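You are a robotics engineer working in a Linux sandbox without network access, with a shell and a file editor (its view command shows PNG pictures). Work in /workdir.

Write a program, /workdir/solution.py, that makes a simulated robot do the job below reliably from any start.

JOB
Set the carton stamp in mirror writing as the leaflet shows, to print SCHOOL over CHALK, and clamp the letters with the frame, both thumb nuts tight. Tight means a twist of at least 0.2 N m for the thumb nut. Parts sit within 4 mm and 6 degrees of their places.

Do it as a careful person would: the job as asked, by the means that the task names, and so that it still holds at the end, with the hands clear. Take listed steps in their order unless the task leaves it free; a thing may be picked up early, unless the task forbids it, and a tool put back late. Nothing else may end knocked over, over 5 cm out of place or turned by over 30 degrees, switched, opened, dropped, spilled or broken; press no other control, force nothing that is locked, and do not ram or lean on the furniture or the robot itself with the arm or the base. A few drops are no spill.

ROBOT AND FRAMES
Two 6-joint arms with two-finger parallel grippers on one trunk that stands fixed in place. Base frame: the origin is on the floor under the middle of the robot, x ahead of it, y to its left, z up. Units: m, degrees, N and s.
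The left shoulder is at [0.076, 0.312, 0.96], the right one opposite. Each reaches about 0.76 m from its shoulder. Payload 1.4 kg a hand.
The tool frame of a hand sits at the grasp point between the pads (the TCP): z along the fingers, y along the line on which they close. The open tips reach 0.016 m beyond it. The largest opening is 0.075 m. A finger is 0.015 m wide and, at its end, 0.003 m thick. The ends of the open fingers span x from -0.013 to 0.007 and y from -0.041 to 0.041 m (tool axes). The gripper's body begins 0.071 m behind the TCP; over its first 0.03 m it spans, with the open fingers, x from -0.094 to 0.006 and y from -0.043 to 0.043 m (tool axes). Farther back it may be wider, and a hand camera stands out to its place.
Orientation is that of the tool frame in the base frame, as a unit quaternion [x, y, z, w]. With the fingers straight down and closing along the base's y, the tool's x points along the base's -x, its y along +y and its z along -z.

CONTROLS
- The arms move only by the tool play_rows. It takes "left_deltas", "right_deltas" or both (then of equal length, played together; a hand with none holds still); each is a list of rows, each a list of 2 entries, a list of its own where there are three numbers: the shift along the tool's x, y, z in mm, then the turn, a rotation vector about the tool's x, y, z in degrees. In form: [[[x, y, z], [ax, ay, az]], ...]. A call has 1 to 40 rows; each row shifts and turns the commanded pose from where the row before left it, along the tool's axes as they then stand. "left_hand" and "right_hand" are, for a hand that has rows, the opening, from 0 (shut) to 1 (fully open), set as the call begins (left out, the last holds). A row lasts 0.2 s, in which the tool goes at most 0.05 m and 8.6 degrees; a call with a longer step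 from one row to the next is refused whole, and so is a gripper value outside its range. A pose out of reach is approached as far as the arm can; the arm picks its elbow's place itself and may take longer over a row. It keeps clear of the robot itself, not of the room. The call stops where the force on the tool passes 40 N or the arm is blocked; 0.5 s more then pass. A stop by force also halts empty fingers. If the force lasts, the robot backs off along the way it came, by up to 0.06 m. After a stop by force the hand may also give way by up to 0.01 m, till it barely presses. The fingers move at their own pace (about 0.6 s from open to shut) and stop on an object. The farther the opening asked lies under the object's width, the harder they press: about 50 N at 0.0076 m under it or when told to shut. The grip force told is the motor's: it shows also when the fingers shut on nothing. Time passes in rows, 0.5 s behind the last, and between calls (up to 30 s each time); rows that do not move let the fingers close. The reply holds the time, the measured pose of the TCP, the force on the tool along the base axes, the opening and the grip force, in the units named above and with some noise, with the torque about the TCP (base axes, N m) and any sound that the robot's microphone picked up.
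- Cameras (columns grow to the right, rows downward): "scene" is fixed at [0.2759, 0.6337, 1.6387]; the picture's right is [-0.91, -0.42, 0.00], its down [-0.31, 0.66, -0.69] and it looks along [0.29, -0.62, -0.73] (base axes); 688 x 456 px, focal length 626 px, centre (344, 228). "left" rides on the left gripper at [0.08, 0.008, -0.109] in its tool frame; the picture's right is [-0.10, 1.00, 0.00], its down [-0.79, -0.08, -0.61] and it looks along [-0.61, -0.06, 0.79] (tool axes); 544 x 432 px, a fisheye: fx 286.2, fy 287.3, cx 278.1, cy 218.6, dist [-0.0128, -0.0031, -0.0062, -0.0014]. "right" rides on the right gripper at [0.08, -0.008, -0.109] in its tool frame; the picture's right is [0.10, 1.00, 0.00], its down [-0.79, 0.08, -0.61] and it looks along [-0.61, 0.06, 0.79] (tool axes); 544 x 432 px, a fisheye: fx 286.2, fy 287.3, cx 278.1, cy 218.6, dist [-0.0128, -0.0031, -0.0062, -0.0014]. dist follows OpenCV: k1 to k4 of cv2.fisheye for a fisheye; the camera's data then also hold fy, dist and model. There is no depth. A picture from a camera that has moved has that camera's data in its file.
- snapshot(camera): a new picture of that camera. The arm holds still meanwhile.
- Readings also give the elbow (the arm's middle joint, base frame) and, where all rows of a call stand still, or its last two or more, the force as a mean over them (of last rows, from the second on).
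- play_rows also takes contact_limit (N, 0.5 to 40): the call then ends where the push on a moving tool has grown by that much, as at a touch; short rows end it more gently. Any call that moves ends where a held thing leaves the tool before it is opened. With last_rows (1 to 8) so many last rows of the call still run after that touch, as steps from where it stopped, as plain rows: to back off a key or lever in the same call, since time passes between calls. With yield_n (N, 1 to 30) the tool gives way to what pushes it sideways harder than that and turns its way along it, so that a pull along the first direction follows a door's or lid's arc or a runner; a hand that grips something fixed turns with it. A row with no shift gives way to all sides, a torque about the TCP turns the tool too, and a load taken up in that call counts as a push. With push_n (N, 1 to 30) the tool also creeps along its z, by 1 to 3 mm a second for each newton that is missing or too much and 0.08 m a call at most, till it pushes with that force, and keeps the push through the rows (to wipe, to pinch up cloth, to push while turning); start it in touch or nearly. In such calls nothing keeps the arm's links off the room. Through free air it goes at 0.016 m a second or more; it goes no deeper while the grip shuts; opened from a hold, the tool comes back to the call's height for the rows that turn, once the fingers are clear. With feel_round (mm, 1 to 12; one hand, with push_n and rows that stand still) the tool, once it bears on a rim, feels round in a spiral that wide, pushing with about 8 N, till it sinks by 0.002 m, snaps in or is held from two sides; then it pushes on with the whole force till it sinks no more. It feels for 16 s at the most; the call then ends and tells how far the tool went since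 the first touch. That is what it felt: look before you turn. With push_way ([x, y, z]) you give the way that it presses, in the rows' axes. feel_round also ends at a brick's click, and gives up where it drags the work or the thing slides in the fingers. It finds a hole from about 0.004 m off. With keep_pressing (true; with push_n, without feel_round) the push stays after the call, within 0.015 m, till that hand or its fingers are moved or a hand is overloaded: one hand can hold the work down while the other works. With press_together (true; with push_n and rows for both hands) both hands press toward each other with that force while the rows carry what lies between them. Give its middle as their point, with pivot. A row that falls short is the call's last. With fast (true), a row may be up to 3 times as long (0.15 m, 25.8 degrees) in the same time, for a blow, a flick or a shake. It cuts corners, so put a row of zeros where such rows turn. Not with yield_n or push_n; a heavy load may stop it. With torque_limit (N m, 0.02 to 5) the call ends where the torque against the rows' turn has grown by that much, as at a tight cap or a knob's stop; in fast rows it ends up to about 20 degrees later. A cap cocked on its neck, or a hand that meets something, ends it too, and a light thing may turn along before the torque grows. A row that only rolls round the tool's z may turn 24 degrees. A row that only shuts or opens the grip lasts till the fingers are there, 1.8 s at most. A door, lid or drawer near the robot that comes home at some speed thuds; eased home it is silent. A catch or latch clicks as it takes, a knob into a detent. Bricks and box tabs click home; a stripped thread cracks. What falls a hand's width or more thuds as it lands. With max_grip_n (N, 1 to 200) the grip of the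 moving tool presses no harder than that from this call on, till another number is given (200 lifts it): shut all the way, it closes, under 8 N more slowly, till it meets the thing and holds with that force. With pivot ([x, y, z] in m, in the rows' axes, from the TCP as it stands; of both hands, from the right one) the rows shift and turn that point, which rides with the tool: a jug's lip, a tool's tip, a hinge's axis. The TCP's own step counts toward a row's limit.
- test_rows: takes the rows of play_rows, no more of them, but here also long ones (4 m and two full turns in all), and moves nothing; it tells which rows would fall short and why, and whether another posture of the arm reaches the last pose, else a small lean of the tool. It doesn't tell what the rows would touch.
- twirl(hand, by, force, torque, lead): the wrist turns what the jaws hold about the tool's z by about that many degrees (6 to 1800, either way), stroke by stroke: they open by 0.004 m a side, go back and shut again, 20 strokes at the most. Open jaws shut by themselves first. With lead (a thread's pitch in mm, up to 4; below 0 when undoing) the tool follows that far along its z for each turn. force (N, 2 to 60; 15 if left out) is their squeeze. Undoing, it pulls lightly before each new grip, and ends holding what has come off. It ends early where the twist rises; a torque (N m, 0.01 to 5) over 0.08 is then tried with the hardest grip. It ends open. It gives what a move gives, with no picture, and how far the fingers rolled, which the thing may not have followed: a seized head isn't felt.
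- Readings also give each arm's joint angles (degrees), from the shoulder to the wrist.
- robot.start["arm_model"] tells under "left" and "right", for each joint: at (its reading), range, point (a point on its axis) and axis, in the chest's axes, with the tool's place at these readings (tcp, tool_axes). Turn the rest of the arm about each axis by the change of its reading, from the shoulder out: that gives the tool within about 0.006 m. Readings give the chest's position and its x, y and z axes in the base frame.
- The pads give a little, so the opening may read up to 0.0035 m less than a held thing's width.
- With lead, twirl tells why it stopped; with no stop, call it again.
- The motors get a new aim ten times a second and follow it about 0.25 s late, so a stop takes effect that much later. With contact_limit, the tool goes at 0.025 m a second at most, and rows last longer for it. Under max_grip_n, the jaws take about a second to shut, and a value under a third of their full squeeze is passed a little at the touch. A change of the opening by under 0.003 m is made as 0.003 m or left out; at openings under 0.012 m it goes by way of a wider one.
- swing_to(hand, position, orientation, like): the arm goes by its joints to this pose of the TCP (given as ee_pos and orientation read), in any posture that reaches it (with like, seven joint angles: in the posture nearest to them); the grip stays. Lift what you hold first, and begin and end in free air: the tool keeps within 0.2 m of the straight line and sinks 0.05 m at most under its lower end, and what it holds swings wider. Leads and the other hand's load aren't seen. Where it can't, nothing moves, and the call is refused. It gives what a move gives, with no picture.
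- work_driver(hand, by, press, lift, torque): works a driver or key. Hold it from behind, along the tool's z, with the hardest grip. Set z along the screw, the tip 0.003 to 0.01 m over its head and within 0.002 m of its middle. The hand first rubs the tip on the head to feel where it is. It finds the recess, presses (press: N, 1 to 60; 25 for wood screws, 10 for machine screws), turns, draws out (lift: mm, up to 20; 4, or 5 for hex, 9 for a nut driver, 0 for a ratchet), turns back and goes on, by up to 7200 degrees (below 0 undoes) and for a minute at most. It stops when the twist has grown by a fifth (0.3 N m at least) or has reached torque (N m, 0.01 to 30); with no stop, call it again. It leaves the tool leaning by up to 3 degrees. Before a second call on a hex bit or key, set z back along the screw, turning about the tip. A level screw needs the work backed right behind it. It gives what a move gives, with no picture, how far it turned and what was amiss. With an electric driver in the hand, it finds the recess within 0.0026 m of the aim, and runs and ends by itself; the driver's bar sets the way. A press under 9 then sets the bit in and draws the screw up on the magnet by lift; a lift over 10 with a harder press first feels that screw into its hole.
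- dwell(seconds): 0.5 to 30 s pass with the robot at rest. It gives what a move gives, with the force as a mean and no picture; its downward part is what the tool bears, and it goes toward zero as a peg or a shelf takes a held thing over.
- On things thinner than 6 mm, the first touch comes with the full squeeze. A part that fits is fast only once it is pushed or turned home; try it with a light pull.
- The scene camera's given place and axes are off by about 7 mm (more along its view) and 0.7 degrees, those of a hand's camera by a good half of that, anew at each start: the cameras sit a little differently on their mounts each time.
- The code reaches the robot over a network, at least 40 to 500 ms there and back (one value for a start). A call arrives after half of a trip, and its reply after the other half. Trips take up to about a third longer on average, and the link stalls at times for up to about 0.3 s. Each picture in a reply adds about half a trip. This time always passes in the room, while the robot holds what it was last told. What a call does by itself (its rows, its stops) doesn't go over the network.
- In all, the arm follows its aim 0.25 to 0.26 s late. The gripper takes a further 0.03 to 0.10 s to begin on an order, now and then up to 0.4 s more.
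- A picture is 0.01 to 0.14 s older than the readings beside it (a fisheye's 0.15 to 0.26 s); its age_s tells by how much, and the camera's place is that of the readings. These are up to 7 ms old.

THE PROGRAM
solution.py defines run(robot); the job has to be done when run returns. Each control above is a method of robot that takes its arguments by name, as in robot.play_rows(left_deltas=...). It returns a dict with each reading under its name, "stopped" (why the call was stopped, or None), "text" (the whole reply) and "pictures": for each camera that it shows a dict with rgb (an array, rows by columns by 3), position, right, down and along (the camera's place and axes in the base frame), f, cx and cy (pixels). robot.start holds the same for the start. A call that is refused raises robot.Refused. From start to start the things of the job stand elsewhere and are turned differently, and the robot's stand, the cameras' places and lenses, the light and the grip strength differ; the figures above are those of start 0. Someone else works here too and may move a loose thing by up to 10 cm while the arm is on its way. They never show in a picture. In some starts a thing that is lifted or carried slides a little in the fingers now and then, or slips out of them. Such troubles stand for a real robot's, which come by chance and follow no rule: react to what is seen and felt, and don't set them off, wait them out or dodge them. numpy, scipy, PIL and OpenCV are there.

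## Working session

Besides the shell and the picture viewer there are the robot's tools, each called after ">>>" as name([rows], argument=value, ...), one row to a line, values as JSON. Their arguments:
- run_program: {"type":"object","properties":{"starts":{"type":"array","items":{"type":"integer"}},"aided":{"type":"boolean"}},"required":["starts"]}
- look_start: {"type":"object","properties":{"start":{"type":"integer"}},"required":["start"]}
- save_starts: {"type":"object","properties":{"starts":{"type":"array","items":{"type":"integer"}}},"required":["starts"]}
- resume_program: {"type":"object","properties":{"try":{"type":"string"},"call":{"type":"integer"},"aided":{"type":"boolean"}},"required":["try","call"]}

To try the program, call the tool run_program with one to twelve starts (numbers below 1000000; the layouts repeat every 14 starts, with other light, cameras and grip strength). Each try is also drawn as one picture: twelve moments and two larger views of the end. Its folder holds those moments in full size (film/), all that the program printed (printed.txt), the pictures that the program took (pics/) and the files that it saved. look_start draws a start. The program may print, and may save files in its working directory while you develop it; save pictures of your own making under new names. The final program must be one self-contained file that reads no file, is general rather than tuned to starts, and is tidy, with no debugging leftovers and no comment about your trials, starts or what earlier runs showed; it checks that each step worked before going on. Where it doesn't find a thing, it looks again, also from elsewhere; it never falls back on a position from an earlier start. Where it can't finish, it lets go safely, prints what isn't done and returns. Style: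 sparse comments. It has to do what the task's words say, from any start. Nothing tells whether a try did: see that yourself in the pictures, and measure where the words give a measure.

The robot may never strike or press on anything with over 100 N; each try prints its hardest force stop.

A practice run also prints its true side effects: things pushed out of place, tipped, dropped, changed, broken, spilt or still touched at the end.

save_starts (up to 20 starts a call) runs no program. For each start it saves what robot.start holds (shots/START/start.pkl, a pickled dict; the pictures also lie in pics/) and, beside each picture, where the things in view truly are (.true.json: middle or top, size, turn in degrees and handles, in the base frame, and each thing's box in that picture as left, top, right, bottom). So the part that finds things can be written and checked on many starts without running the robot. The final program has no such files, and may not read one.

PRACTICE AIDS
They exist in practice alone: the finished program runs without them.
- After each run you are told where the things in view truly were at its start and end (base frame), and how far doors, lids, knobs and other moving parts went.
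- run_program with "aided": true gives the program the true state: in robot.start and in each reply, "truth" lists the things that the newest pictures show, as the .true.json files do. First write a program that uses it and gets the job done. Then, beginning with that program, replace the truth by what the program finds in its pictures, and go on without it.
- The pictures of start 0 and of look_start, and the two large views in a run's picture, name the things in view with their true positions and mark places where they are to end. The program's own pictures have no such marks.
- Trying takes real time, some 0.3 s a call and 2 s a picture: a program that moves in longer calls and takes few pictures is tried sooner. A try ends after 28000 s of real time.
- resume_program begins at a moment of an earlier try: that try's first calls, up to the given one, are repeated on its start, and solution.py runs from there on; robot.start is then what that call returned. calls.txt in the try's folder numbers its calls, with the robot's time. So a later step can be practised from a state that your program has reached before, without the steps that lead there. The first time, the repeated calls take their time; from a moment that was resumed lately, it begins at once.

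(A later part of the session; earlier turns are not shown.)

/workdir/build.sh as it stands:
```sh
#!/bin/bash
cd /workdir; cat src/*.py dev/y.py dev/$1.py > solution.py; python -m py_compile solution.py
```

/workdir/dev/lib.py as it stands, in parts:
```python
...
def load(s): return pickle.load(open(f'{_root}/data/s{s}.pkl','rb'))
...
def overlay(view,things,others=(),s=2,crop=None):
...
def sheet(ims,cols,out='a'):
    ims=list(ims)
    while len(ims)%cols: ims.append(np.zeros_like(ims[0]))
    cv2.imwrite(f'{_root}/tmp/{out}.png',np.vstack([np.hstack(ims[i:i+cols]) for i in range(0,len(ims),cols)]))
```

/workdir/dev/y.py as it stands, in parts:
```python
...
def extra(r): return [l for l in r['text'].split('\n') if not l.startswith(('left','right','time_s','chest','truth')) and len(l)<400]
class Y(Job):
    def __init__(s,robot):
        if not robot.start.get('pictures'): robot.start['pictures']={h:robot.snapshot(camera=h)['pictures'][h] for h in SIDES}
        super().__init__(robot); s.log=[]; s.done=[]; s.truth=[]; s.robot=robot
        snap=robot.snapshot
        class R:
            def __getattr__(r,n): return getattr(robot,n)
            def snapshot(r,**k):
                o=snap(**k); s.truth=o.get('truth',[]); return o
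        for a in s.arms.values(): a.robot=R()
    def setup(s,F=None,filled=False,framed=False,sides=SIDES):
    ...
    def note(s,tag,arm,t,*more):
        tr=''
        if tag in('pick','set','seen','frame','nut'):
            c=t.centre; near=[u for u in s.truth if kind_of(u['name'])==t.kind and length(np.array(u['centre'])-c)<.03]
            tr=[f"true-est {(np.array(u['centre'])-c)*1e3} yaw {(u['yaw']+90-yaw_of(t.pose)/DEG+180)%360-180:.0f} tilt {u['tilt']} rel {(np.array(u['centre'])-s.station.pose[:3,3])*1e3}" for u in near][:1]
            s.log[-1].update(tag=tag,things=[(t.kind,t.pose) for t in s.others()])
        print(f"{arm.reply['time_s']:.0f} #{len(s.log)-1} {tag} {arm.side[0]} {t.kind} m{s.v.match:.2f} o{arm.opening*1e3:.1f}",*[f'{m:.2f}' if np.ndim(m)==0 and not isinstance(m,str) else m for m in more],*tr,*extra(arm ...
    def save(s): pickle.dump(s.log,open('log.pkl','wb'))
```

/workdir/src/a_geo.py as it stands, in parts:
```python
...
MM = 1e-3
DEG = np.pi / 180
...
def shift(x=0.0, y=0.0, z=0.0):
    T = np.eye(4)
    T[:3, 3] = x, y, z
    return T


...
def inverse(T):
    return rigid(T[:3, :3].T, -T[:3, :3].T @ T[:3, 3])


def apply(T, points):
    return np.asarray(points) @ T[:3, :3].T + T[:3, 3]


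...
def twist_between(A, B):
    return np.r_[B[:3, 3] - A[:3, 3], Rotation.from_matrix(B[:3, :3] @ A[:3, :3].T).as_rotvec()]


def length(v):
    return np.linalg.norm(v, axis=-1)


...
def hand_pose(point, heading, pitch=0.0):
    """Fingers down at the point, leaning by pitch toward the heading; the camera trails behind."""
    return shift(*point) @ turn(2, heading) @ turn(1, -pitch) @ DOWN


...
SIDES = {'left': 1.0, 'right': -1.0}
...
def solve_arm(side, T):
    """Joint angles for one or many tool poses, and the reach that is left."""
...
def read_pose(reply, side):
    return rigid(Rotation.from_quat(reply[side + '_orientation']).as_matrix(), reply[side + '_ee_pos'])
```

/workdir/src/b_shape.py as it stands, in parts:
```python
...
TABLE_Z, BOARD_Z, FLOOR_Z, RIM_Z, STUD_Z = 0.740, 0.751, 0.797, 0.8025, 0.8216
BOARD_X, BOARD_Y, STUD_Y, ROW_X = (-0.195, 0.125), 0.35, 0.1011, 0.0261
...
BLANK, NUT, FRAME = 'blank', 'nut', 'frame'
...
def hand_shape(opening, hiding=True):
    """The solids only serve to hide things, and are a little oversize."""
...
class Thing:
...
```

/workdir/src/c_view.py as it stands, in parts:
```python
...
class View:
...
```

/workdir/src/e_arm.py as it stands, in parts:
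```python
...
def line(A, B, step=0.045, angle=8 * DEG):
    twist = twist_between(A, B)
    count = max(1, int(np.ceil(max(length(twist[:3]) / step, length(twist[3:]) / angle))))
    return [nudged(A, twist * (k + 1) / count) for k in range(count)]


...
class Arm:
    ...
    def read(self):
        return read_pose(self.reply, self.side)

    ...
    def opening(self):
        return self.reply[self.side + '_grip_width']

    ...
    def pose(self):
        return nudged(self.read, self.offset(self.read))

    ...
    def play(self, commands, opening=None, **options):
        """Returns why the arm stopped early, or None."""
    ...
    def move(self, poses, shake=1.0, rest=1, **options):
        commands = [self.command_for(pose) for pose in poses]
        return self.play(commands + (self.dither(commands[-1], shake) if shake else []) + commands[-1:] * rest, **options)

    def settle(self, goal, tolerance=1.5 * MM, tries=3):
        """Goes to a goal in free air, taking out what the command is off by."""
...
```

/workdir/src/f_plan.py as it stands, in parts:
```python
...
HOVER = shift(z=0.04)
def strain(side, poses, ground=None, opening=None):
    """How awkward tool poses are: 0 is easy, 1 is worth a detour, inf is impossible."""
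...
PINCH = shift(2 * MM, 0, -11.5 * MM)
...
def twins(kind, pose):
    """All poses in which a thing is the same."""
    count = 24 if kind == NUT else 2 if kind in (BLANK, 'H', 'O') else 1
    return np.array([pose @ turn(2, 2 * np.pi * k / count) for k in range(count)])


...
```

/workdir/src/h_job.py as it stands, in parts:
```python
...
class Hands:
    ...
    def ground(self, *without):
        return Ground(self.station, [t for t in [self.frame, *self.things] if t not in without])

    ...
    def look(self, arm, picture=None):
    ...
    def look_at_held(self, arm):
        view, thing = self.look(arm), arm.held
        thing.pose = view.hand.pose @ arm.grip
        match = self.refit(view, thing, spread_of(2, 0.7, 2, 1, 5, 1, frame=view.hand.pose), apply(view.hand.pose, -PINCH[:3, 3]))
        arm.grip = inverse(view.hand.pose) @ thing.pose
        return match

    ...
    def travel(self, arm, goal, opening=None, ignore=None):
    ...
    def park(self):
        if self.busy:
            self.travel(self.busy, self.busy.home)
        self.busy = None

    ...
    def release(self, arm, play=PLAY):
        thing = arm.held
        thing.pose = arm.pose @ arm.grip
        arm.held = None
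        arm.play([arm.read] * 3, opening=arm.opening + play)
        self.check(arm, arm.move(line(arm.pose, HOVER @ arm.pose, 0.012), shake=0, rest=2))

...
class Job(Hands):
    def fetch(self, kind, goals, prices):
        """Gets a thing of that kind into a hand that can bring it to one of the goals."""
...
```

```bash
cd /workdir && cat > dev/e11.py <<'E'
def sweep(point,ground):
    best=None; H=np.arange(-140,141,5)*DEG
    for side in SIDES:
        for pitch in np.arange(15,51,5)*DEG:
            c=strain(side,np.array([hand_pose(point,h,pitch)@PINCH for h in H]),ground,.045)
            for n in range(8,29):
                w=np.convolve(np.minimum(c,99),np.ones(n+1),'valid')/(n+1); k=np.argmin(w); sc=w[k]-n*.04
                if best is None or sc<best[0]: best=sc,side,pitch,H[k:k+n+1]
    return best[1:]
def run(robot):
    j=Y(robot)
    try:
        j.setup((.42,-.12,0),filled=True,framed=True)
        seat=j.station.pose@shift(0,STUD_Y,STUD_Z)
        goals=twins(NUT,seat@shift(z=-.005))
        j.things=[t for t in j.things if t.kind!=NUT or t.pose[1,3]>0]
        a,target=j.fetch(NUT,goals,np.zeros(24)); nut=a.held
        hand=lambda z: shift(z=z*MM)@target@inverse(a.grip)
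        def st(tag,look=True):
            m=j.look_at_held(a) if look else 0
            nut.pose=a.pose@a.grip
            j.note('nut' if look else '',a,nut,tag,m,twist_between(target,nut.pose)*U)
        j.travel(a,hand(30)); st('over'); a.settle(hand(11),2*MM); st('hover'); a.move(line(a.pose,hand(-5),.005)); st('down')
        j.release(a,.02)
        nut.pose=target; side,pitch,H=sweep(target[:3,3]+(0,0,.005),j.ground(nut)); print(side,pitch/DEG,H[[0,-1]]/DEG); a=j.arms[side]
        H=np.linspace(H[0],H[-1],int((H[-1]-H[0])/(8*DEG))+2); z=target[2,3]
        at=lambda h: hand_pose((*target[:2,3],z+.011),h,pitch)@PINCH
        def tr(): 
            j.look(a); return [(u['centre'][2],u['yaw']) for u in j.truth if 'nut' in u['name'] and length(np.array(u['centre'])-target[:3,3])<.02]
        j.travel(a,HOVER@at(H[-1]),.045); j.look(a); a.settle(at(H[-1]),2*MM); print(tr())
        hold=lambda: np.round(a.reply[side+'_moment'],2).tolist()
        for k in range(40):
            a.play([a.command]*4,opening=0,max_grip_n=15); m0=hold(); o=a.opening
            r=a.move([at(h) for h in H[::-1][1:]],shake=0,rest=0,torque_limit=.12)
            got=twist_between(at(H[-1]),a.pose)*U
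            print(k,f'{o*1e3:.1f} {a.reply[side+"_gripper_force"]}',m0,hold(),f'{got[5]:.0f}',(apply(a.pose,-PINCH[:3,3])-target[:3,3])*1e3,tr() if k%4==0 or r else '',extra(a.reply)[-1:] )
            z=max(RIM_Z+.008,z+got[5]/360*MM)
            if r and k>8: break
            a.play([a.read]*2,opening=.045); a.move([at(h) for h in H if h>H[-1]+got[5]*DEG])
        a.play([a.read]*2,opening=.045); a.move([at(h) for h in H if h>H[-1]+got[5]*DEG]+[at(H[-1])])
        a.play([a.command]*4,opening=0,max_grip_n=200)
        for d in range(0,60,3):
            r=a.move([at(H[-1]-d*DEG)],shake=0,rest=3); print('t',d,f'{twist_between(at(H[-1]),a.pose)[5]/DEG:.1f}',np.round(a.reply[side+'_moment'],2).tolist(),a.reply[side+'_force'],tr() if d%6==0 else '',extra(a.reply))
            if abs(a.reply[side+'_moment'][2])>1.6 or r: break
        a.play([a.read]*3,opening=.045); print(hold(),tr())
    except Mishap as e: print('MISHAP',e)
    finally: j.save()
E
./build.sh e11; tail -1 runs/014_start9/calls.txt
```

```text
298 682.1 s play_rows
```

>>> resume_program(try="014_start9", call=298, aided=true)

```text
start 9: the program ran to its end; ended at 1091 s after 155 calls; force stops 0; side effects: stamp frame is still touched; picture: runs/015_start9/film.png
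truly, at the start (base frame, m): letter s block middle [0.626, -0.296, 0.766], turned -43.0 degrees; letter c block middle [0.56, 0.106, 0.766], turned 58.0 degrees; letter h block middle [0.434, -0.353, 0.766], turned -44.0 degrees; letter o block middle [0.489, 0.221, 0.766], turned 22.0 degrees; letter o block middle [0.42, -0.3, 0.766], turned -90.0 degrees; letter l block middle [0.625, 0.111, 0.766], turned 159.0 degrees; letter c block middle [0.54, 0.056, 0.766], turned -48.0 degrees; letter h block middle [0.595, -0.372, 0.766], turned -9.0 degrees; letter a block middle [0.488, -0.487, 0.755], turned 69.0 degrees; letter l block middle [0.442, 0.269, 0.755], turned 179.0 degrees; letter k block middle [0.618, 0.041, 0.766], turned 148.0 degrees; blank block middle [0.557, 0.215, 0.764], turned 88.0 degrees; clamp frame middle [0.42, -0.12, 0.771], turned -90.0 degrees; thumb nut middle [0.42, 0.18, 0.758], turned -90.0 degrees; thumb nut middle [0.388, -0.421, 0.758], turned 170.0 degrees; letter r block middle [0.49, -0.3, 0.766], turned 0.0 degrees
truly, at the end (base frame, m): letter s block middle [0.581, -0.17, 0.812], turned -90.0 degrees; letter c block middle [0.529, -0.169, 0.812], turned -91.0 degrees; letter h block middle [0.529, -0.149, 0.812], turned 89.0 degrees; letter o block middle [0.581, -0.09, 0.812], turned -91.0 degrees; letter o block middle [0.581, -0.11, 0.812], turned -91.0 degrees; letter l block middle [0.581, -0.07, 0.812], turned -91.0 degrees; letter c block middle [0.581, -0.15, 0.812], turned -91.0 degrees; letter h block middle [0.581, -0.13, 0.812], turned 89.0 degrees; letter a block middle [0.529, -0.129, 0.812], turned -91.0 degrees; letter l block middle [0.529, -0.11, 0.812], turned -91.0 degrees; letter k block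 middle [0.529, -0.09, 0.812], turned -91.0 degrees; blank block middle [0.529, -0.069, 0.81], turned 90.0 degrees; clamp frame middle [0.555, -0.119, 0.807], turned -91.0 degrees; thumb nut middle [0.556, -0.018, 0.818], turned -36.0 degrees; thumb nut middle [0.388, -0.421, 0.758], turned 170.0 degrees; carton stamp mount middle [0.555, -0.119, 0.787], turned -90.0 degrees
-120 [ 1.1 -1.3 14.4]  []
6 23.5 14.3 [-0.07, 0.05, 0.01] [-0.01, -0.01, 0.06] -120 [-0.3 -1.2 14.6]  []
7 25.1 14.3 [-0.04, 0.02, -0.03] [0.06, 0.09, 0.06] -120 [ 0.1 -0.6 11.4]  []
8 24.8 14.5 [-0.12, 0.12, -0.01] [0.09, -0.04, 0.08] -119 [-2.1  0.4  7.9] [(0.821, -7.0)] []
9 23.4 14.0 [-0.02, -0.01, 0.0] [0.08, 0.02, 0.09] -120 [-1.7  0.4 12.3]  []
10 25.1 12.3 [-0.04, 0.05, 0.0] [0.07, 0.0, 0.07] -120 [ 1.  -0.7 13.4]  []
11 23.5 10.8 [0.03, -0.02, 0.0] [0.14, -0.03, 0.1] -120 [ 0.8 -0.8 14.2]  []
12 23.4 15.4 [0.01, 0.03, 0.01] [0.01, 0.05, 0.07] -119 [-1.3  0.3 12.3] [(0.82, -138.0)] []
13 25.0 14.9 [0.06, -0.05, 0.02] [0.12, -0.02, 0.06] -120 [ 0.  -1.1 11.3]  []
14 23.4 15.7 [0.02, 0.04, 0.01] [0.05, 0.0, 0.06] -119 [-0.8 -0.2 10.8]  []
15 23.4 13.9 [-0.01, -0.01, 0.02] [0.11, 0.01, 0.07] -120 [-2.3  0.  11.4]  []
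16 9.5 42.4 [-0.06, 0.06, 0.01] [0.03, 0.0, 0.01] -121 [ -0.7 -17.5   7.6] [(0.819, -106.0)] []
17 23.7 10.3 [-0.04, 0.06, -0.01] [0.13, -0.04, 0.08] -120 [ 2.1 -2.1  8.5]  []
18 25.0 15.5 [-0.06, 0.09, 0.02] [0.16, -0.03, 0.13] -120 [ 0.6 -1.7  5.1]  []
19 39.8 0.0 [0.03, -0.05, 0.01] [0.03, -0.07, -0.04] -8 [-0.9  3.7  5. ] [(0.818, 8.0)] ['stopped in row 3 (right hand): the torque grew by the amount asked; the commanded pose is now the measured one']
t 0 0.2 [-0.01, -0.08, -0.07] [3.8, 1.3, 1.1] [(0.818, 8.0)] []
t 3 -2.2 [-0.01, -0.1, 0.02] [5.2, 0.2, 1.7]  []
t 6 -5.3 [0.01, -0.1, 0.0] [4.5, -0.4, 1.4] [(0.818, 3.0)] []
t 9 -8.5 [-0.01, -0.05, 0.07] [3.4, 0.8, 1.8]  []
t 12 -11.2 [-0.03, -0.05, 0.03] [5.3, -0.3, 0.5] [(0.818, -3.0)] []
t 15 -14.1 [-0.01, -0.1, 0.03] [2.7, 0.1, 1.9]  []
t 18 -17.1 [0.0, -0.06, 0.0] [4.5, 1.4, 0.8] [(0.818, -8.0)] []
t 21 -20.3 [-0.04, -0.08, 0.01] [2.9, 1.1, 1.4]  []
t 24 -23.4 [-0.07, -0.06, 0.05] [3.3, 1.2, 1.1] [(0.818, -14.0)] []
t 27 -26.9 [0.01, 0.18, 0.08] [3.7, -0.2, 1.8]  []
t 30 -29.4 [-0.06, -0.06, 0.01] [2.9, 0.6, 2.0] [(0.818, -19.0)] []
t 33 -32.4 [-0.04, -0.08, 0.01] [2.9, 0.2, 1.7]  []
t 36 -35.4 [-0.05, 0.09, 0.08] [4.0, 1.0, 1.1] [(0.818, -25.0)] []
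t 39 -38.1 [0.0, -0.06, 0.02] [2.7, 2.1, 1.2]  []
t 42 -41.2 [-0.1, 0.08, 0.06] [2.7, 1.2, 0.7] [(0.818, -30.0)] []
t 45 -44.4 [-0.08, -0.02, 0.01] [2.9, 0.1, 1.9]  []
t 48 -47.6 [0.01, 0.24, 0.11] [2.6, 0.1, 0.7] [(0.818, -27.0)] []
t 51 -50.5 [0.0, 0.09, 0.06] [3.2, 1.8, 0.9]  []
t 54 -53.5 [-0.05, -0.09, 0.07] [1.0, -0.5, 2.1] [(0.818, -33.0)] []
t 57 -56.4 [-0.03, -0.09, 0.02] [1.0, -0.5, 1.9]  []
[0.02, 0.01, -0.01] [(0.818, -36.0)]
```

```bash
cd /workdir && head -22 runs/015_start9/printed.txt | cut -c1-220
```

```text
719 #6 pick l nut m0.64 o38.9 0.76 true-est [ 1.2 -1.4 -0.8] yaw -16 tilt 0 rel [-135.  300.  758.]
726 #6 shut l nut m0.64 o23.1 [-0.8  0.7 -0.8 -0.  -0.1  0.3]
730 #7 nut l nut m0.55 o23.1 over 0.69 [-1.  -0.3 30.5 -0.1 -0.8 -0.9] true-est [0.1 0.2 0.4] yaw -21 tilt 1 rel [ -1. 101. 855.]
733 #8 nut l nut m0.51 o23.1 hover 0.68 [ 0.1  0.6  9.5  0.1 -0.  -0.2] true-est [-0.1  0.3  0.4] yaw -21 tilt 0 rel [  0. 102. 834.]
736 #9 nut l nut m0.47 o23.1 down 0.69 [-0.3 -0.4 -0.2  0.2 -0.1 -0.3] true-est [-0.7  0.3  0.1] yaw -21 tilt 0 rel [ -1. 101. 824.]
right 45.0 [-30.  90.]
[(0.824, -51.0)]
0 25.2 15.0 [0.06, 0.01, 0.05] [0.08, 0.01, 0.11] -120 [-0.7  0.3  6.4] [(0.824, -172.0)] []
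1 25.0 14.8 [-0.05, 0.08, -0.02] [0.06, 0.08, 0.14] -120 [-0.8  0.  11.8]  []
2 25.0 14.2 [0.0, 0.02, 0.0] [0.12, -0.05, 0.09] -120 [ 0.3 -0.7 12.7]  []
3 25.0 15.2 [0.02, 0.04, 0.0] [0.12, 0.03, 0.1] -120 [ 1.6 -1.3 13.6]  []
4 25.0 14.6 [0.1, 0.05, 0.02] [0.09, 0.05, 0.06] -120 [ 1.1 -1.2  7.6] [(0.823, 97.0)] []
5 25.0 14.2 [0.01, 0.04, -0.05] [0.06, -0.04, 0.07] -120 [ 1.1 -1.3 14.4]  []
6 23.5 14.3 [-0.07, 0.05, 0.01] [-0.01, -0.01, 0.06] -120 [-0.3 -1.2 14.6]  []
7 25.1 14.3 [-0.04, 0.02, -0.03] [0.06, 0.09, 0.06] -120 [ 0.1 -0.6 11.4]  []
8 24.8 14.5 [-0.12, 0.12, -0.01] [0.09, -0.04, 0.08] -119 [-2.1  0.4  7.9] [(0.821, -7.0)] []
9 23.4 14.0 [-0.02, -0.01, 0.0] [0.08, 0.02, 0.09] -120 [-1.7  0.4 12.3]  []
10 25.1 12.3 [-0.04, 0.05, 0.0] [0.07, 0.0, 0.07] -120 [ 1.  -0.7 13.4]  []
11 23.5 10.8 [0.03, -0.02, 0.0] [0.14, -0.03, 0.1] -120 [ 0.8 -0.8 14.2]  []
12 23.4 15.4 [0.01, 0.03, 0.01] [0.01, 0.05, 0.07] -119 [-1.3  0.3 12.3] [(0.82, -138.0)] []
13 25.0 14.9 [0.06, -0.05, 0.02] [0.12, -0.02, 0.06] -120 [ 0.  -1.1 11.3]  []
14 23.4 15.7 [0.02, 0.04, 0.01] [0.05, 0.0, 0.06] -119 [-0.8 -0.2 10.8]  []
```

```bash
cd /workdir && python - <<'E'
s=open('dev/e11.py').read()
s=s[:s.index('def run(')]+'''def run(robot):
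    j=Y(robot)
    try:
        a=j.arms['right']; a.play([shift(z=.02)@a.read,shift(z=.05)@a.read,shift(z=.08)@a.read])
        j.setup((.42,-.12,0),filled=True,framed=True,sides=['right'])
        nut=Thing(NUT,j.station.pose@shift(0,STUD_Y,.8105)); j.things.append(nut); target=nut.pose
        side,pitch,H=sweep(target[:3,3]+(0,0,.011),j.ground(nut)); print(side,pitch/DEG,H[[0,-1]]/DEG); a=j.arms[side]
        at=lambda h: hand_pose((*target[:2,3],target[2,3]+.011),h,pitch)@PINCH
        def tr(): 
            j.look(a); return [(u['centre'][2],u['yaw']) for u in j.truth if 'nut' in u['name'] and length(np.array(u['centre'])-target[:3,3])<.02]
        for rep in range(3):
            h0=70*DEG
            j.travel(a,HOVER@at(h0),.045); j.look(a); a.settle(at(h0),2*MM); print(tr(),twist_between(at(h0),a.pose)*U)
            a.play([a.command]*3,opening=0,max_grip_n=200); print('shut',a.opening,a.reply[side+'_gripper_force']); hot=0
            for d in range(6,97,6):
                r=a.move([at(h0-d*DEG)],shake=0,rest=3); m=a.reply[side+'_moment']; hot+=abs(m[2])>.15
                print('t',d,f'{twist_between(at(h0),a.pose)[5]/DEG:.1f}',np.round(m,2).tolist(),a.reply[side+'_force'],tr() if hot or d==96 else '',extra(a.reply))
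                if hot>6 or r: break
            a.play([a.read]*3,opening=.045); print(a.reply[side+'_moment'],tr())
            a.move(line(a.pose,HOVER@a.pose,.012),shake=0)
            if hot>6: break
        j.park()
    except Mishap as e: print('MISHAP',e)
    finally: j.save()
'''
open('dev/e12.py','w').write(s)
E
./build.sh e12; tail -1 runs/015_start9/calls.txt
```

```text
453 1090.8 s snapshot
```

>>> resume_program(try="015_start9", call=453, aided=true)

```text
start 9: the program crashed; ended at 1091 s after 0 calls; force stops 0; side effects: none; picture: runs/016_start9/film.png
truly, at the start (base frame, m): letter s block middle [0.626, -0.296, 0.766], turned -43.0 degrees; letter c block middle [0.56, 0.106, 0.766], turned 58.0 degrees; letter h block middle [0.434, -0.353, 0.766], turned -44.0 degrees; letter o block middle [0.489, 0.221, 0.766], turned 22.0 degrees; letter o block middle [0.42, -0.3, 0.766], turned -90.0 degrees; letter l block middle [0.625, 0.111, 0.766], turned 159.0 degrees; letter c block middle [0.54, 0.056, 0.766], turned -48.0 degrees; letter h block middle [0.595, -0.372, 0.766], turned -9.0 degrees; letter a block middle [0.488, -0.487, 0.755], turned 69.0 degrees; letter l block middle [0.442, 0.269, 0.755], turned 179.0 degrees; letter k block middle [0.618, 0.041, 0.766], turned 148.0 degrees; blank block middle [0.557, 0.215, 0.764], turned 88.0 degrees; clamp frame middle [0.42, -0.12, 0.771], turned -90.0 degrees; thumb nut middle [0.42, 0.18, 0.758], turned -90.0 degrees; thumb nut middle [0.388, -0.421, 0.758], turned 170.0 degrees; letter r block middle [0.49, -0.3, 0.766], turned 0.0 degrees
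truly, at the end (base frame, m): letter s block middle [0.581, -0.171, 0.812], turned -90.0 degrees; letter c block middle [0.529, -0.171, 0.812], turned -90.0 degrees; letter h block middle [0.529, -0.151, 0.812], turned 90.0 degrees; letter o block middle [0.582, -0.092, 0.812], turned -90.0 degrees; letter o block middle [0.582, -0.112, 0.812], turned -90.0 degrees; letter l block middle [0.582, -0.072, 0.812], turned -90.0 degrees; letter c block middle [0.581, -0.151, 0.812], turned -90.0 degrees; letter h block middle [0.581, -0.132, 0.812], turned 90.0 degrees; letter a block middle [0.529, -0.131, 0.812], turned -90.0 degrees; letter l block middle [0.53, -0.111, 0.812], turned -90.0 degrees; letter k block middle [0.53, -0.091, 0.812], turned -90.0 degrees; blank block middle [0.53, -0.071, 0.81], turned 89.0 degrees; clamp frame middle [0.556, -0.122, 0.807], turned -91.0 degrees; thumb nut middle [0.556, -0.019, 0.818], turned -41.0 degrees; thumb nut middle [0.388, -0.421, 0.758], turned 170.0 degrees; carton stamp mount middle [0.555, -0.12, 0.787], turned -90.0 degrees
Traceback (most recent call last):
  File "solution.py", line 1077, in run
    j=Y(robot)
  File "solution.py", line 1031, in __init__
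    super().__init__(robot); s.log=[]; s.done=[]; s.truth=[]; s.robot=robot
    ~~~~~~~~~~~~~~~~^^^^^^^
  File "solution.py", line 867, in __init__
    self.arms = {side: Arm(robot, side) for side in SIDES}
                       ~~~^^^^^^^^^^^^^
  File "solution.py", line 606, in __init__
    self.mount = inverse(self.read) @ View(robot.start['pictures'][side]).pose
                                           ~~~~~~~~~~~~~~~~~~~~~~~^^^^^^
KeyError: 'left'
```

```bash
cd /workdir && sed -i "s/if not robot.start.get('pictures'):/if len(robot.start.get('pictures') or [])<2:/" dev/y.py && ./build.sh e12
```

```text
(no output)
```

>>> resume_program(try="015_start9", call=453, aided=true)

```text
start 9: the program ran to its end; ended at 1177 s after 58 calls; force stops 0; side effects: none; picture: runs/017_start9/film.png
truly, at the start (base frame, m): letter s block middle [0.626, -0.296, 0.766], turned -43.0 degrees; letter c block middle [0.56, 0.106, 0.766], turned 58.0 degrees; letter h block middle [0.434, -0.353, 0.766], turned -44.0 degrees; letter o block middle [0.489, 0.221, 0.766], turned 22.0 degrees; letter o block middle [0.42, -0.3, 0.766], turned -90.0 degrees; letter l block middle [0.625, 0.111, 0.766], turned 159.0 degrees; letter c block middle [0.54, 0.056, 0.766], turned -48.0 degrees; letter h block middle [0.595, -0.372, 0.766], turned -9.0 degrees; letter a block middle [0.488, -0.487, 0.755], turned 69.0 degrees; letter l block middle [0.442, 0.269, 0.755], turned 179.0 degrees; letter k block middle [0.618, 0.041, 0.766], turned 148.0 degrees; blank block middle [0.557, 0.215, 0.764], turned 88.0 degrees; clamp frame middle [0.42, -0.12, 0.771], turned -90.0 degrees; thumb nut middle [0.42, 0.18, 0.758], turned -90.0 degrees; thumb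 nut middle [0.388, -0.421, 0.758], turned 170.0 degrees; letter r block middle [0.49, -0.3, 0.766], turned 0.0 degrees
truly, at the end (base frame, m): letter s block middle [0.581, -0.17, 0.812], turned -90.0 degrees; letter c block middle [0.529, -0.17, 0.812], turned -91.0 degrees; letter h block middle [0.529, -0.149, 0.812], turned 90.0 degrees; letter l block middle [0.582, -0.07, 0.812], turned -91.0 degrees; letter a block middle [0.529, -0.129, 0.812], turned -91.0 degrees; letter l block middle [0.529, -0.109, 0.812], turned -91.0 degrees; letter k block middle [0.53, -0.09, 0.812], turned -91.0 degrees; blank block middle [0.53, -0.07, 0.81], turned 89.0 degrees; clamp frame middle [0.556, -0.121, 0.807], turned -91.0 degrees; thumb nut middle [0.556, -0.018, 0.818], turned -123.0 degrees; thumb nut middle [0.388, -0.421, 0.758], turned 170.0 degrees; carton stamp mount middle [0.555, -0.119, 0.787], turned -91.0 degrees; stamp kit board middle [0.52, -0.12, 0.762], turned -90.0 degrees; letter r block middle [0.49, -0.3, 0.766], turned 0.0 degrees; carton stamp leaflet middle [0.837, 0.135, 0.873], turned -83.0 degrees; school t-shirt middle [0.809, -0.195, 0.775], its own corners (two of the hem, then the upper outer ends) [[0.728, -0.19, 0.742], [0.804, -0.172, 0.741], [0.825, -0.293, 0.741], [0.748, -0.122, 0.743]], the middle of its top edge [0.901, -0.248, 0.742], 17% lying open
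right 45.0 [-30.  90.]
[(0.818, -51.0)] [20.5 -4.3  9.5  0.  -4.2 -1.2]
shut 0.0073 56.1
t 6 -5.4 [0.05, 0.08, 0.04] [5.2, -3.4, 8.7]  []
t 12 -11.6 [0.02, -0.02, 0.07] [4.2, -4.8, 9.6]  []
t 18 -17.6 [0.02, -0.02, 0.06] [3.7, -4.3, 7.9]  []
t 24 -23.7 [-0.03, -0.03, 0.12] [3.7, -3.2, 7.6]  []
t 30 -30.1 [0.0, -0.07, 0.15] [2.4, -5.1, 8.9]  []
t 36 -36.0 [0.0, -0.05, 0.17] [3.0, -5.8, 9.5] [(0.818, -74.0)] []
t 42 -42.7 [0.05, -0.05, 0.15] [5.4, -4.2, 7.8] [(0.818, -80.0)] []
t 48 -48.7 [0.04, -0.09, 0.23] [3.8, -3.7, 5.4] [(0.818, -84.0)] []
t 54 -55.3 [0.01, -0.1, 0.01] [-0.5, -1.2, 0.4] [(0.818, -85.0)] ['stopped in row 3 (right hand): the held thing left the tool; the commanded pose is now the measured one']
[-0.03, -0.08, 0.05] [(0.818, -85.0)]
[(0.818, -84.0)] [ 1.3 -1.4 -5.2 -0.1 -0.1 -0.1]
shut 0.0231 55.7
t 6 -4.7 [-0.13, -0.01, 0.15] [4.6, 1.9, 0.7]  []
t 12 -10.2 [-0.19, -0.05, 0.17] [1.8, 0.5, 0.8] [(0.818, -95.0)] []
t 18 -16.0 [-0.12, -0.07, 0.31] [4.4, 1.0, 0.7] [(0.818, -101.0)] []
t 24 -21.8 [-0.1, 0.01, 0.32] [4.2, 0.4, 0.0] [(0.818, -107.0)] []
t 30 -27.4 [-0.02, 0.01, 0.44] [3.9, 0.6, 0.5] [(0.818, -113.0)] []
t 36 -33.2 [-0.03, 0.07, 0.54] [4.0, -0.6, 0.9] [(0.818, -118.0)] []
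t 42 -38.4 [-0.12, 0.05, 0.64] [4.7, 0.3, 0.3] [(0.818, -123.0)] []
t 48 -44.8 [-0.09, -0.06, 0.56] [2.7, 0.6, -1.2] [(0.818, -123.0)] []
[-0.03, -0.06, -0.02] [(0.818, -123.0)]
```

```bash
cd /workdir/dev && cat > show.py <<'E'
from lib import *
run=sys.argv[1]; log=pickle.load(open(f'/workdir/runs/{run}/log.pkl','rb')); ims=[]
for i in map(int,sys.argv[2:]):
    l=log[i]; v=View(l['pic']); v.pose=l['true']@l['mount']; v.hand=Thing('hand',l['true'],hand_shape(l['read'][l['cam']+'_grip_width']))
    th=[Thing(k,p) for k,p in l['things']]
    im=overlay(v,th,s=2)[40:680,160:940].copy(); cv2.putText(im,f"{i} {l['tag']}",(5,25),0,.8,(0,255,255),2); ims.append(im)
sheet(ims,2)
E
OMP_NUM_THREADS=1 python show.py 017_start9 2 3 4 9
```

```text
(no output)
```

View /workdir/tmp/a.png

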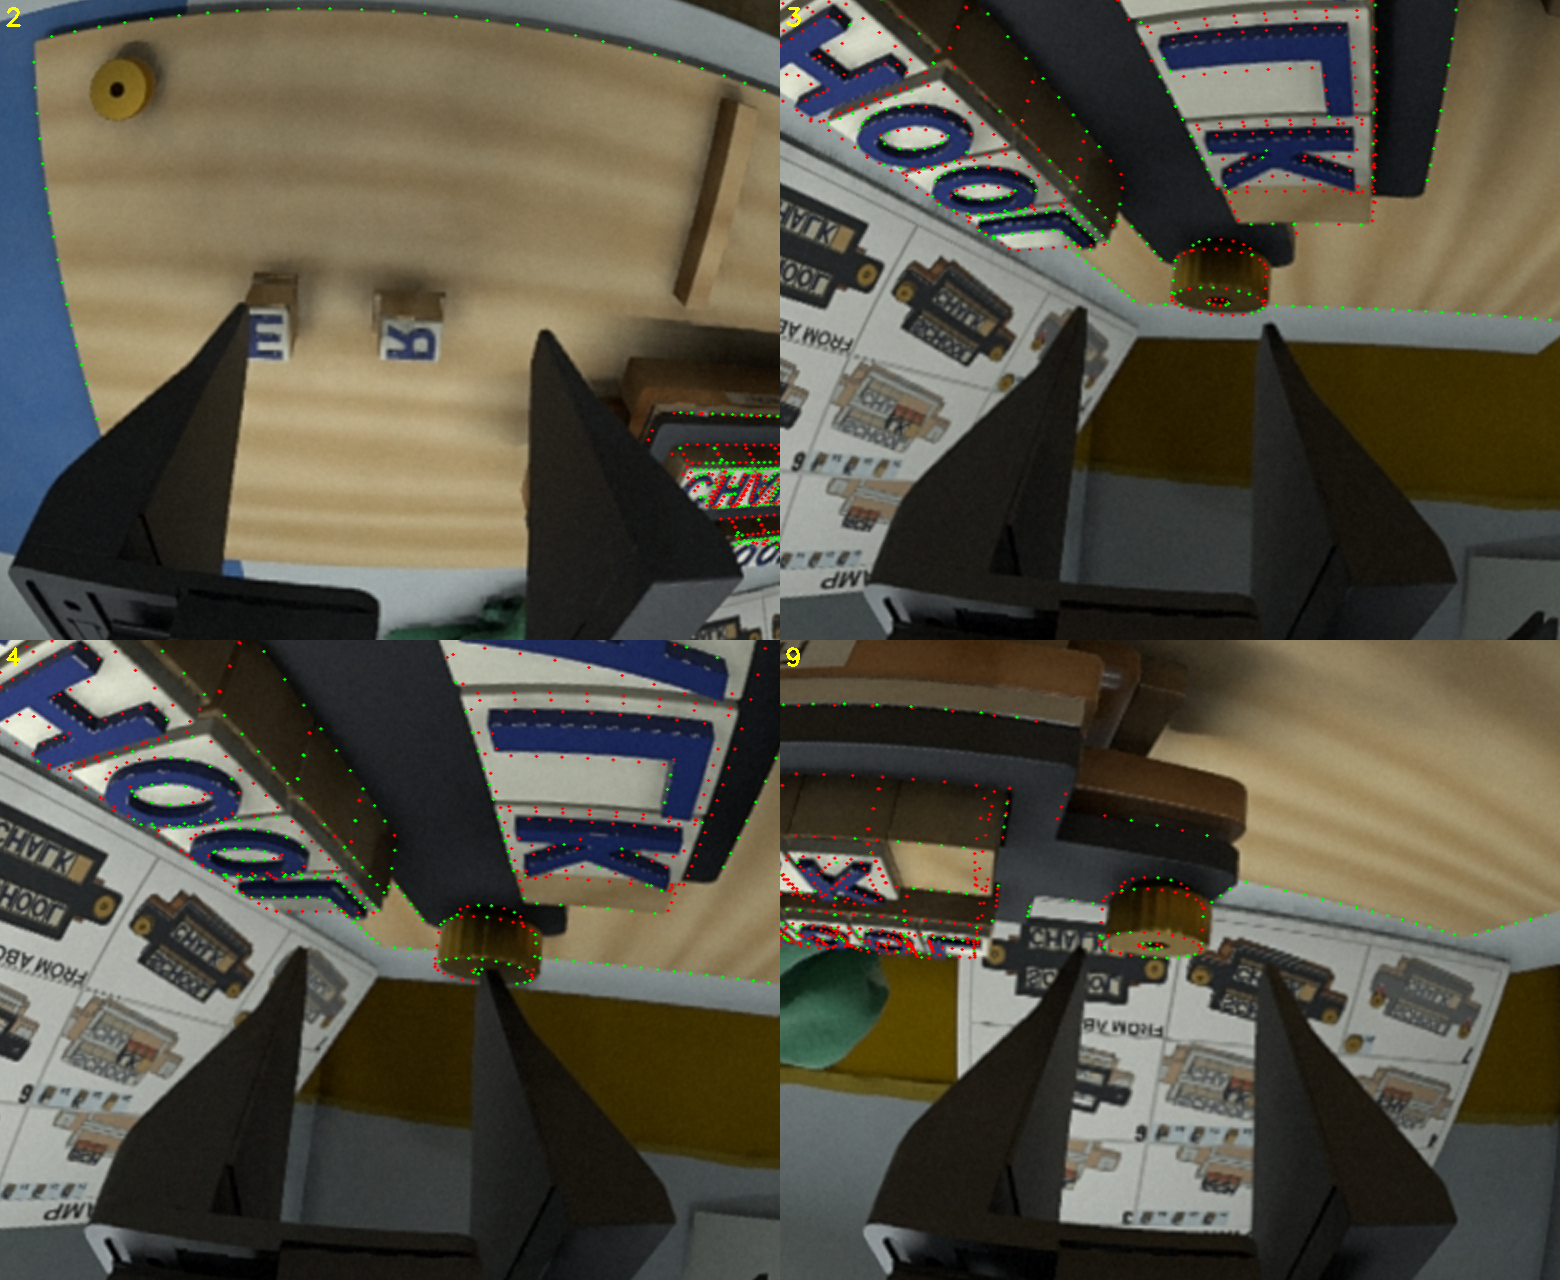

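```bash
cd /workdir/dev && python - <<'E'
from lib import *
log=pickle.load(open('/workdir/runs/017_start9/log.pkl','rb'))
G=hand_pose((.555,-.12+STUD_Y,.8215),70*DEG,45*DEG)@PINCH
for T in (G,HOVER@G): q,s=solve_arm('right',T); print(q/DEG,s*1e3)
for i in (2,3,4,8,9,10,11):
    l=log[i]; R=read_pose(l['read'],'right'); q,s=solve_arm('right',R); print(i,q/DEG,f'{s*1e3:.0f}',l['read']['right_joint angles'],twist_between(HOVER@G,l['true'])*np.repeat([1e3,1/DEG],3),twist_between(R,l['true'])*np.repeat([1e3,1/DEG],3))
print(log[3]['read']['text'][:900])
am=pickle.load(open('../shots/9/start.pkl','rb'))['arm_model']['right']; print([j['range'] for j in am['joints']] if 'joints' in am else am)
E
sed -n 455,470p ../runs/017_start9/calls.txt
```

```text
[ 22.44  50.3   74.45  21.23  58.54 -37.71] 70.68671886472477
[ 22.44  47.25  70.49  28.25  58.54 -37.71] 61.95078711097069
2 [-2.34 37.18 79.98 61.84 88.83 -0.73] 84 [-2.3, 37.2, 0.0, 80.0, 61.8, 88.8, -0.7] [-108.56 -285.65   -0.54  -26.54   42.    -66.83] [-1.72 -0.62 -3.22  0.53  2.69 -0.04]
3 [ 22.26  46.06  77.08  18.56  59.04 -37.78] 77 [22.3, 46.0, 0.0, 77.1, 18.5, 59.0, -37.7] [  8.14  -9.27 -22.2    0.13  -1.08  -0.69] [  1.97  -8.44 -10.98  -1.09   3.08  -0.28]
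4 [ 22.88  47.97  77.04  14.22  60.31 -37.65] 77 [22.9, 48.0, 0.0, 77.1, 14.2, 60.3, -37.6] [ 21.    -5.25 -30.21   0.01  -4.19  -1.25] [  4.83 -11.53  -9.09  -1.27   2.56  -0.62]
8 [ 34.21  40.27  91.54  -1.07 103.3   13.73] 114 [34.2, 40.3, 0.0, 91.5, -1.1, 103.3, 13.7] [ -2.1   13.92 -27.72   2.1   -1.42 -54.9 ] [  5.84  -8.85 -14.51  -2.16   2.7   -0.11]
9 [ 34.19  40.3   91.54  -0.8  102.97  13.66] 114 [34.2, 40.3, 0.0, 91.5, -0.7, 103.0, 13.7] [ -2.75  14.2  -28.36   2.02  -1.15 -54.73] [  6.28  -8.67 -14.04  -2.09   2.6   -0.19]
10 [ 23.57  44.58  74.62  24.32  58.57 -36.77] 71 [23.6, 44.6, 0.0, 74.6, 24.4, 58.6, -36.8] [-6.24  1.58 -3.81  0.03  1.46  0.49] [  0.99  -7.79 -10.89  -1.17   3.1    0.04]
11 [ 23.3   48.    78.85  15.46  59.25 -36.97] 81 [23.3, 48.0, 0.0, 78.8, 15.5, 59.2, -37.0] [  1.04  -1.22 -45.56  -0.07   0.01  -0.02] [  1.87  -8.29 -11.25  -1.17   3.12   0.05]
time_s: 1109.4
left_ee_pos: [0.2624, 0.4741, 1.0276]
left_orientation: [0.011, 0.998, 0.06, 0.016]
left_force: [-0.8, -0.5, 0.4]
left_mean force: [-0.36, -0.46, -0.08]
left_moment: [0.0, 0.06, -0.01]
left_grip_width: 0.0429
left_gripper_force: 0.1
left_joint angles: [-32.5, 2.1, 0.0, 91.6, 80.9, 94.7, -34.0]
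left_elbow: [0.0851, 0.3161, 1.2241]
right_ee_pos: [0.5579, -0.0287, 0.857]
right_orientation: [-0.531, 0.744, 0.207, 0.347]
right_force: [0.2, 0.5, 1.1]
right_mean force: [1.16, -0.17, 0.99]
right_moment: [-0.07, 0.0, -0.02]
right_grip_width: 0.0446
right_gripper_force: 0.1
right_joint angles: [22.3, 46.0, 0.0, 77.1, 18.5, 59.0, -37.7]
right_elbow: [0.2539, -0.2202, 1.1432]
right joints allow a turn about the tool's z of: [160.0, -80.0]
chest position: [0.0, 0.0001, 0.96]
chest axes: [[1.0, 0.0, 0.0], [0.0, 1.0, 0.0], [0.0, 0.0, 1.0]]
{'at': [27.29, 8.84, 0.0, 92.0, 78.5, 89.53, 27.2], 'range': [[-148.0, 173.0], [-88.0, 118.0], [0.0, 0.0], [2.0, 175.0], [-88.0, 88.0], [2.0, 178.0], [-118.0, 118.0]], 'point': [[0.06, -0.3, -0.0409], [0.0778, -0.2908, 0.0], [0.0778, -0.2908, 0.0], [0.1138, -0.2722, 0.2609], [0.3377, -0.1567, 0.2737], [0.3735, -0.1382, 0.2002], [0.3387, -0.1559, 0.1644]], 'axis': [[0.0, 0.0, 1.0], [-0.4585, 0.8887, 0.0], [0.0, 0.0, 0.0], [-0.4585, 0.8887, 0.0], [-0.4585, 0.8887, 0.0], [-0.8886, -0.4584, -0.0114], [0.0064, 0.0125, -0.9999]], 'slides': [False, False, False, False, False, False, False], 'tcp': [0.2955, -0.1543, 0.0332], 'tool_axes': [[-1.0, -0.0015, -0.0064], [-0.0016, 0.9999, 0.0125], [0.0064, 0.0125, -0.9999]]}
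455 1091.6 s snapshot
456 1093.0 s play_rows
457 1097.3 s play_rows
458 1097.5 s snapshot
459 1100.6 s play_rows
460 1100.8 s snapshot
461 1103.7 s play_rows
462 1104.0 s snapshot
463 1109.4 s play_rows
464 1109.6 s snapshot
465 1112.5 s play_rows
466 1115.3 s play_rows
467 1118.0 s play_rows
468 1118.2 s snapshot
469 1120.2 s play_rows
470 1121.7 s play_rows
```

```bash
cd /workdir/dev && cat > v1.py <<'E'
from lib import *
ims=[]
for s,idx in [(5,(0,1)),(8,(4,6))]:
    log=[l for l in load(s) if l['tag']=='survey']
    for i in idx:
        l=log[i]; v=View(l['pic']); v.gaps; im=v.rgb[:,:,::-1].copy(); e=im.copy(); e[v.ridges]=(0,0,255); ims.append(np.vstack([im[:330],e[:330]]))
        print(s,i,l['cam'])
sheet([cv2.resize(i,None,fx=1.25,fy=1.25,interpolation=cv2.INTER_CUBIC) for i in ims],2)
E
OMP_NUM_THREADS=1 python v1.py
```

```text
5 0 left
5 1 right
8 4 left
8 6 left
```

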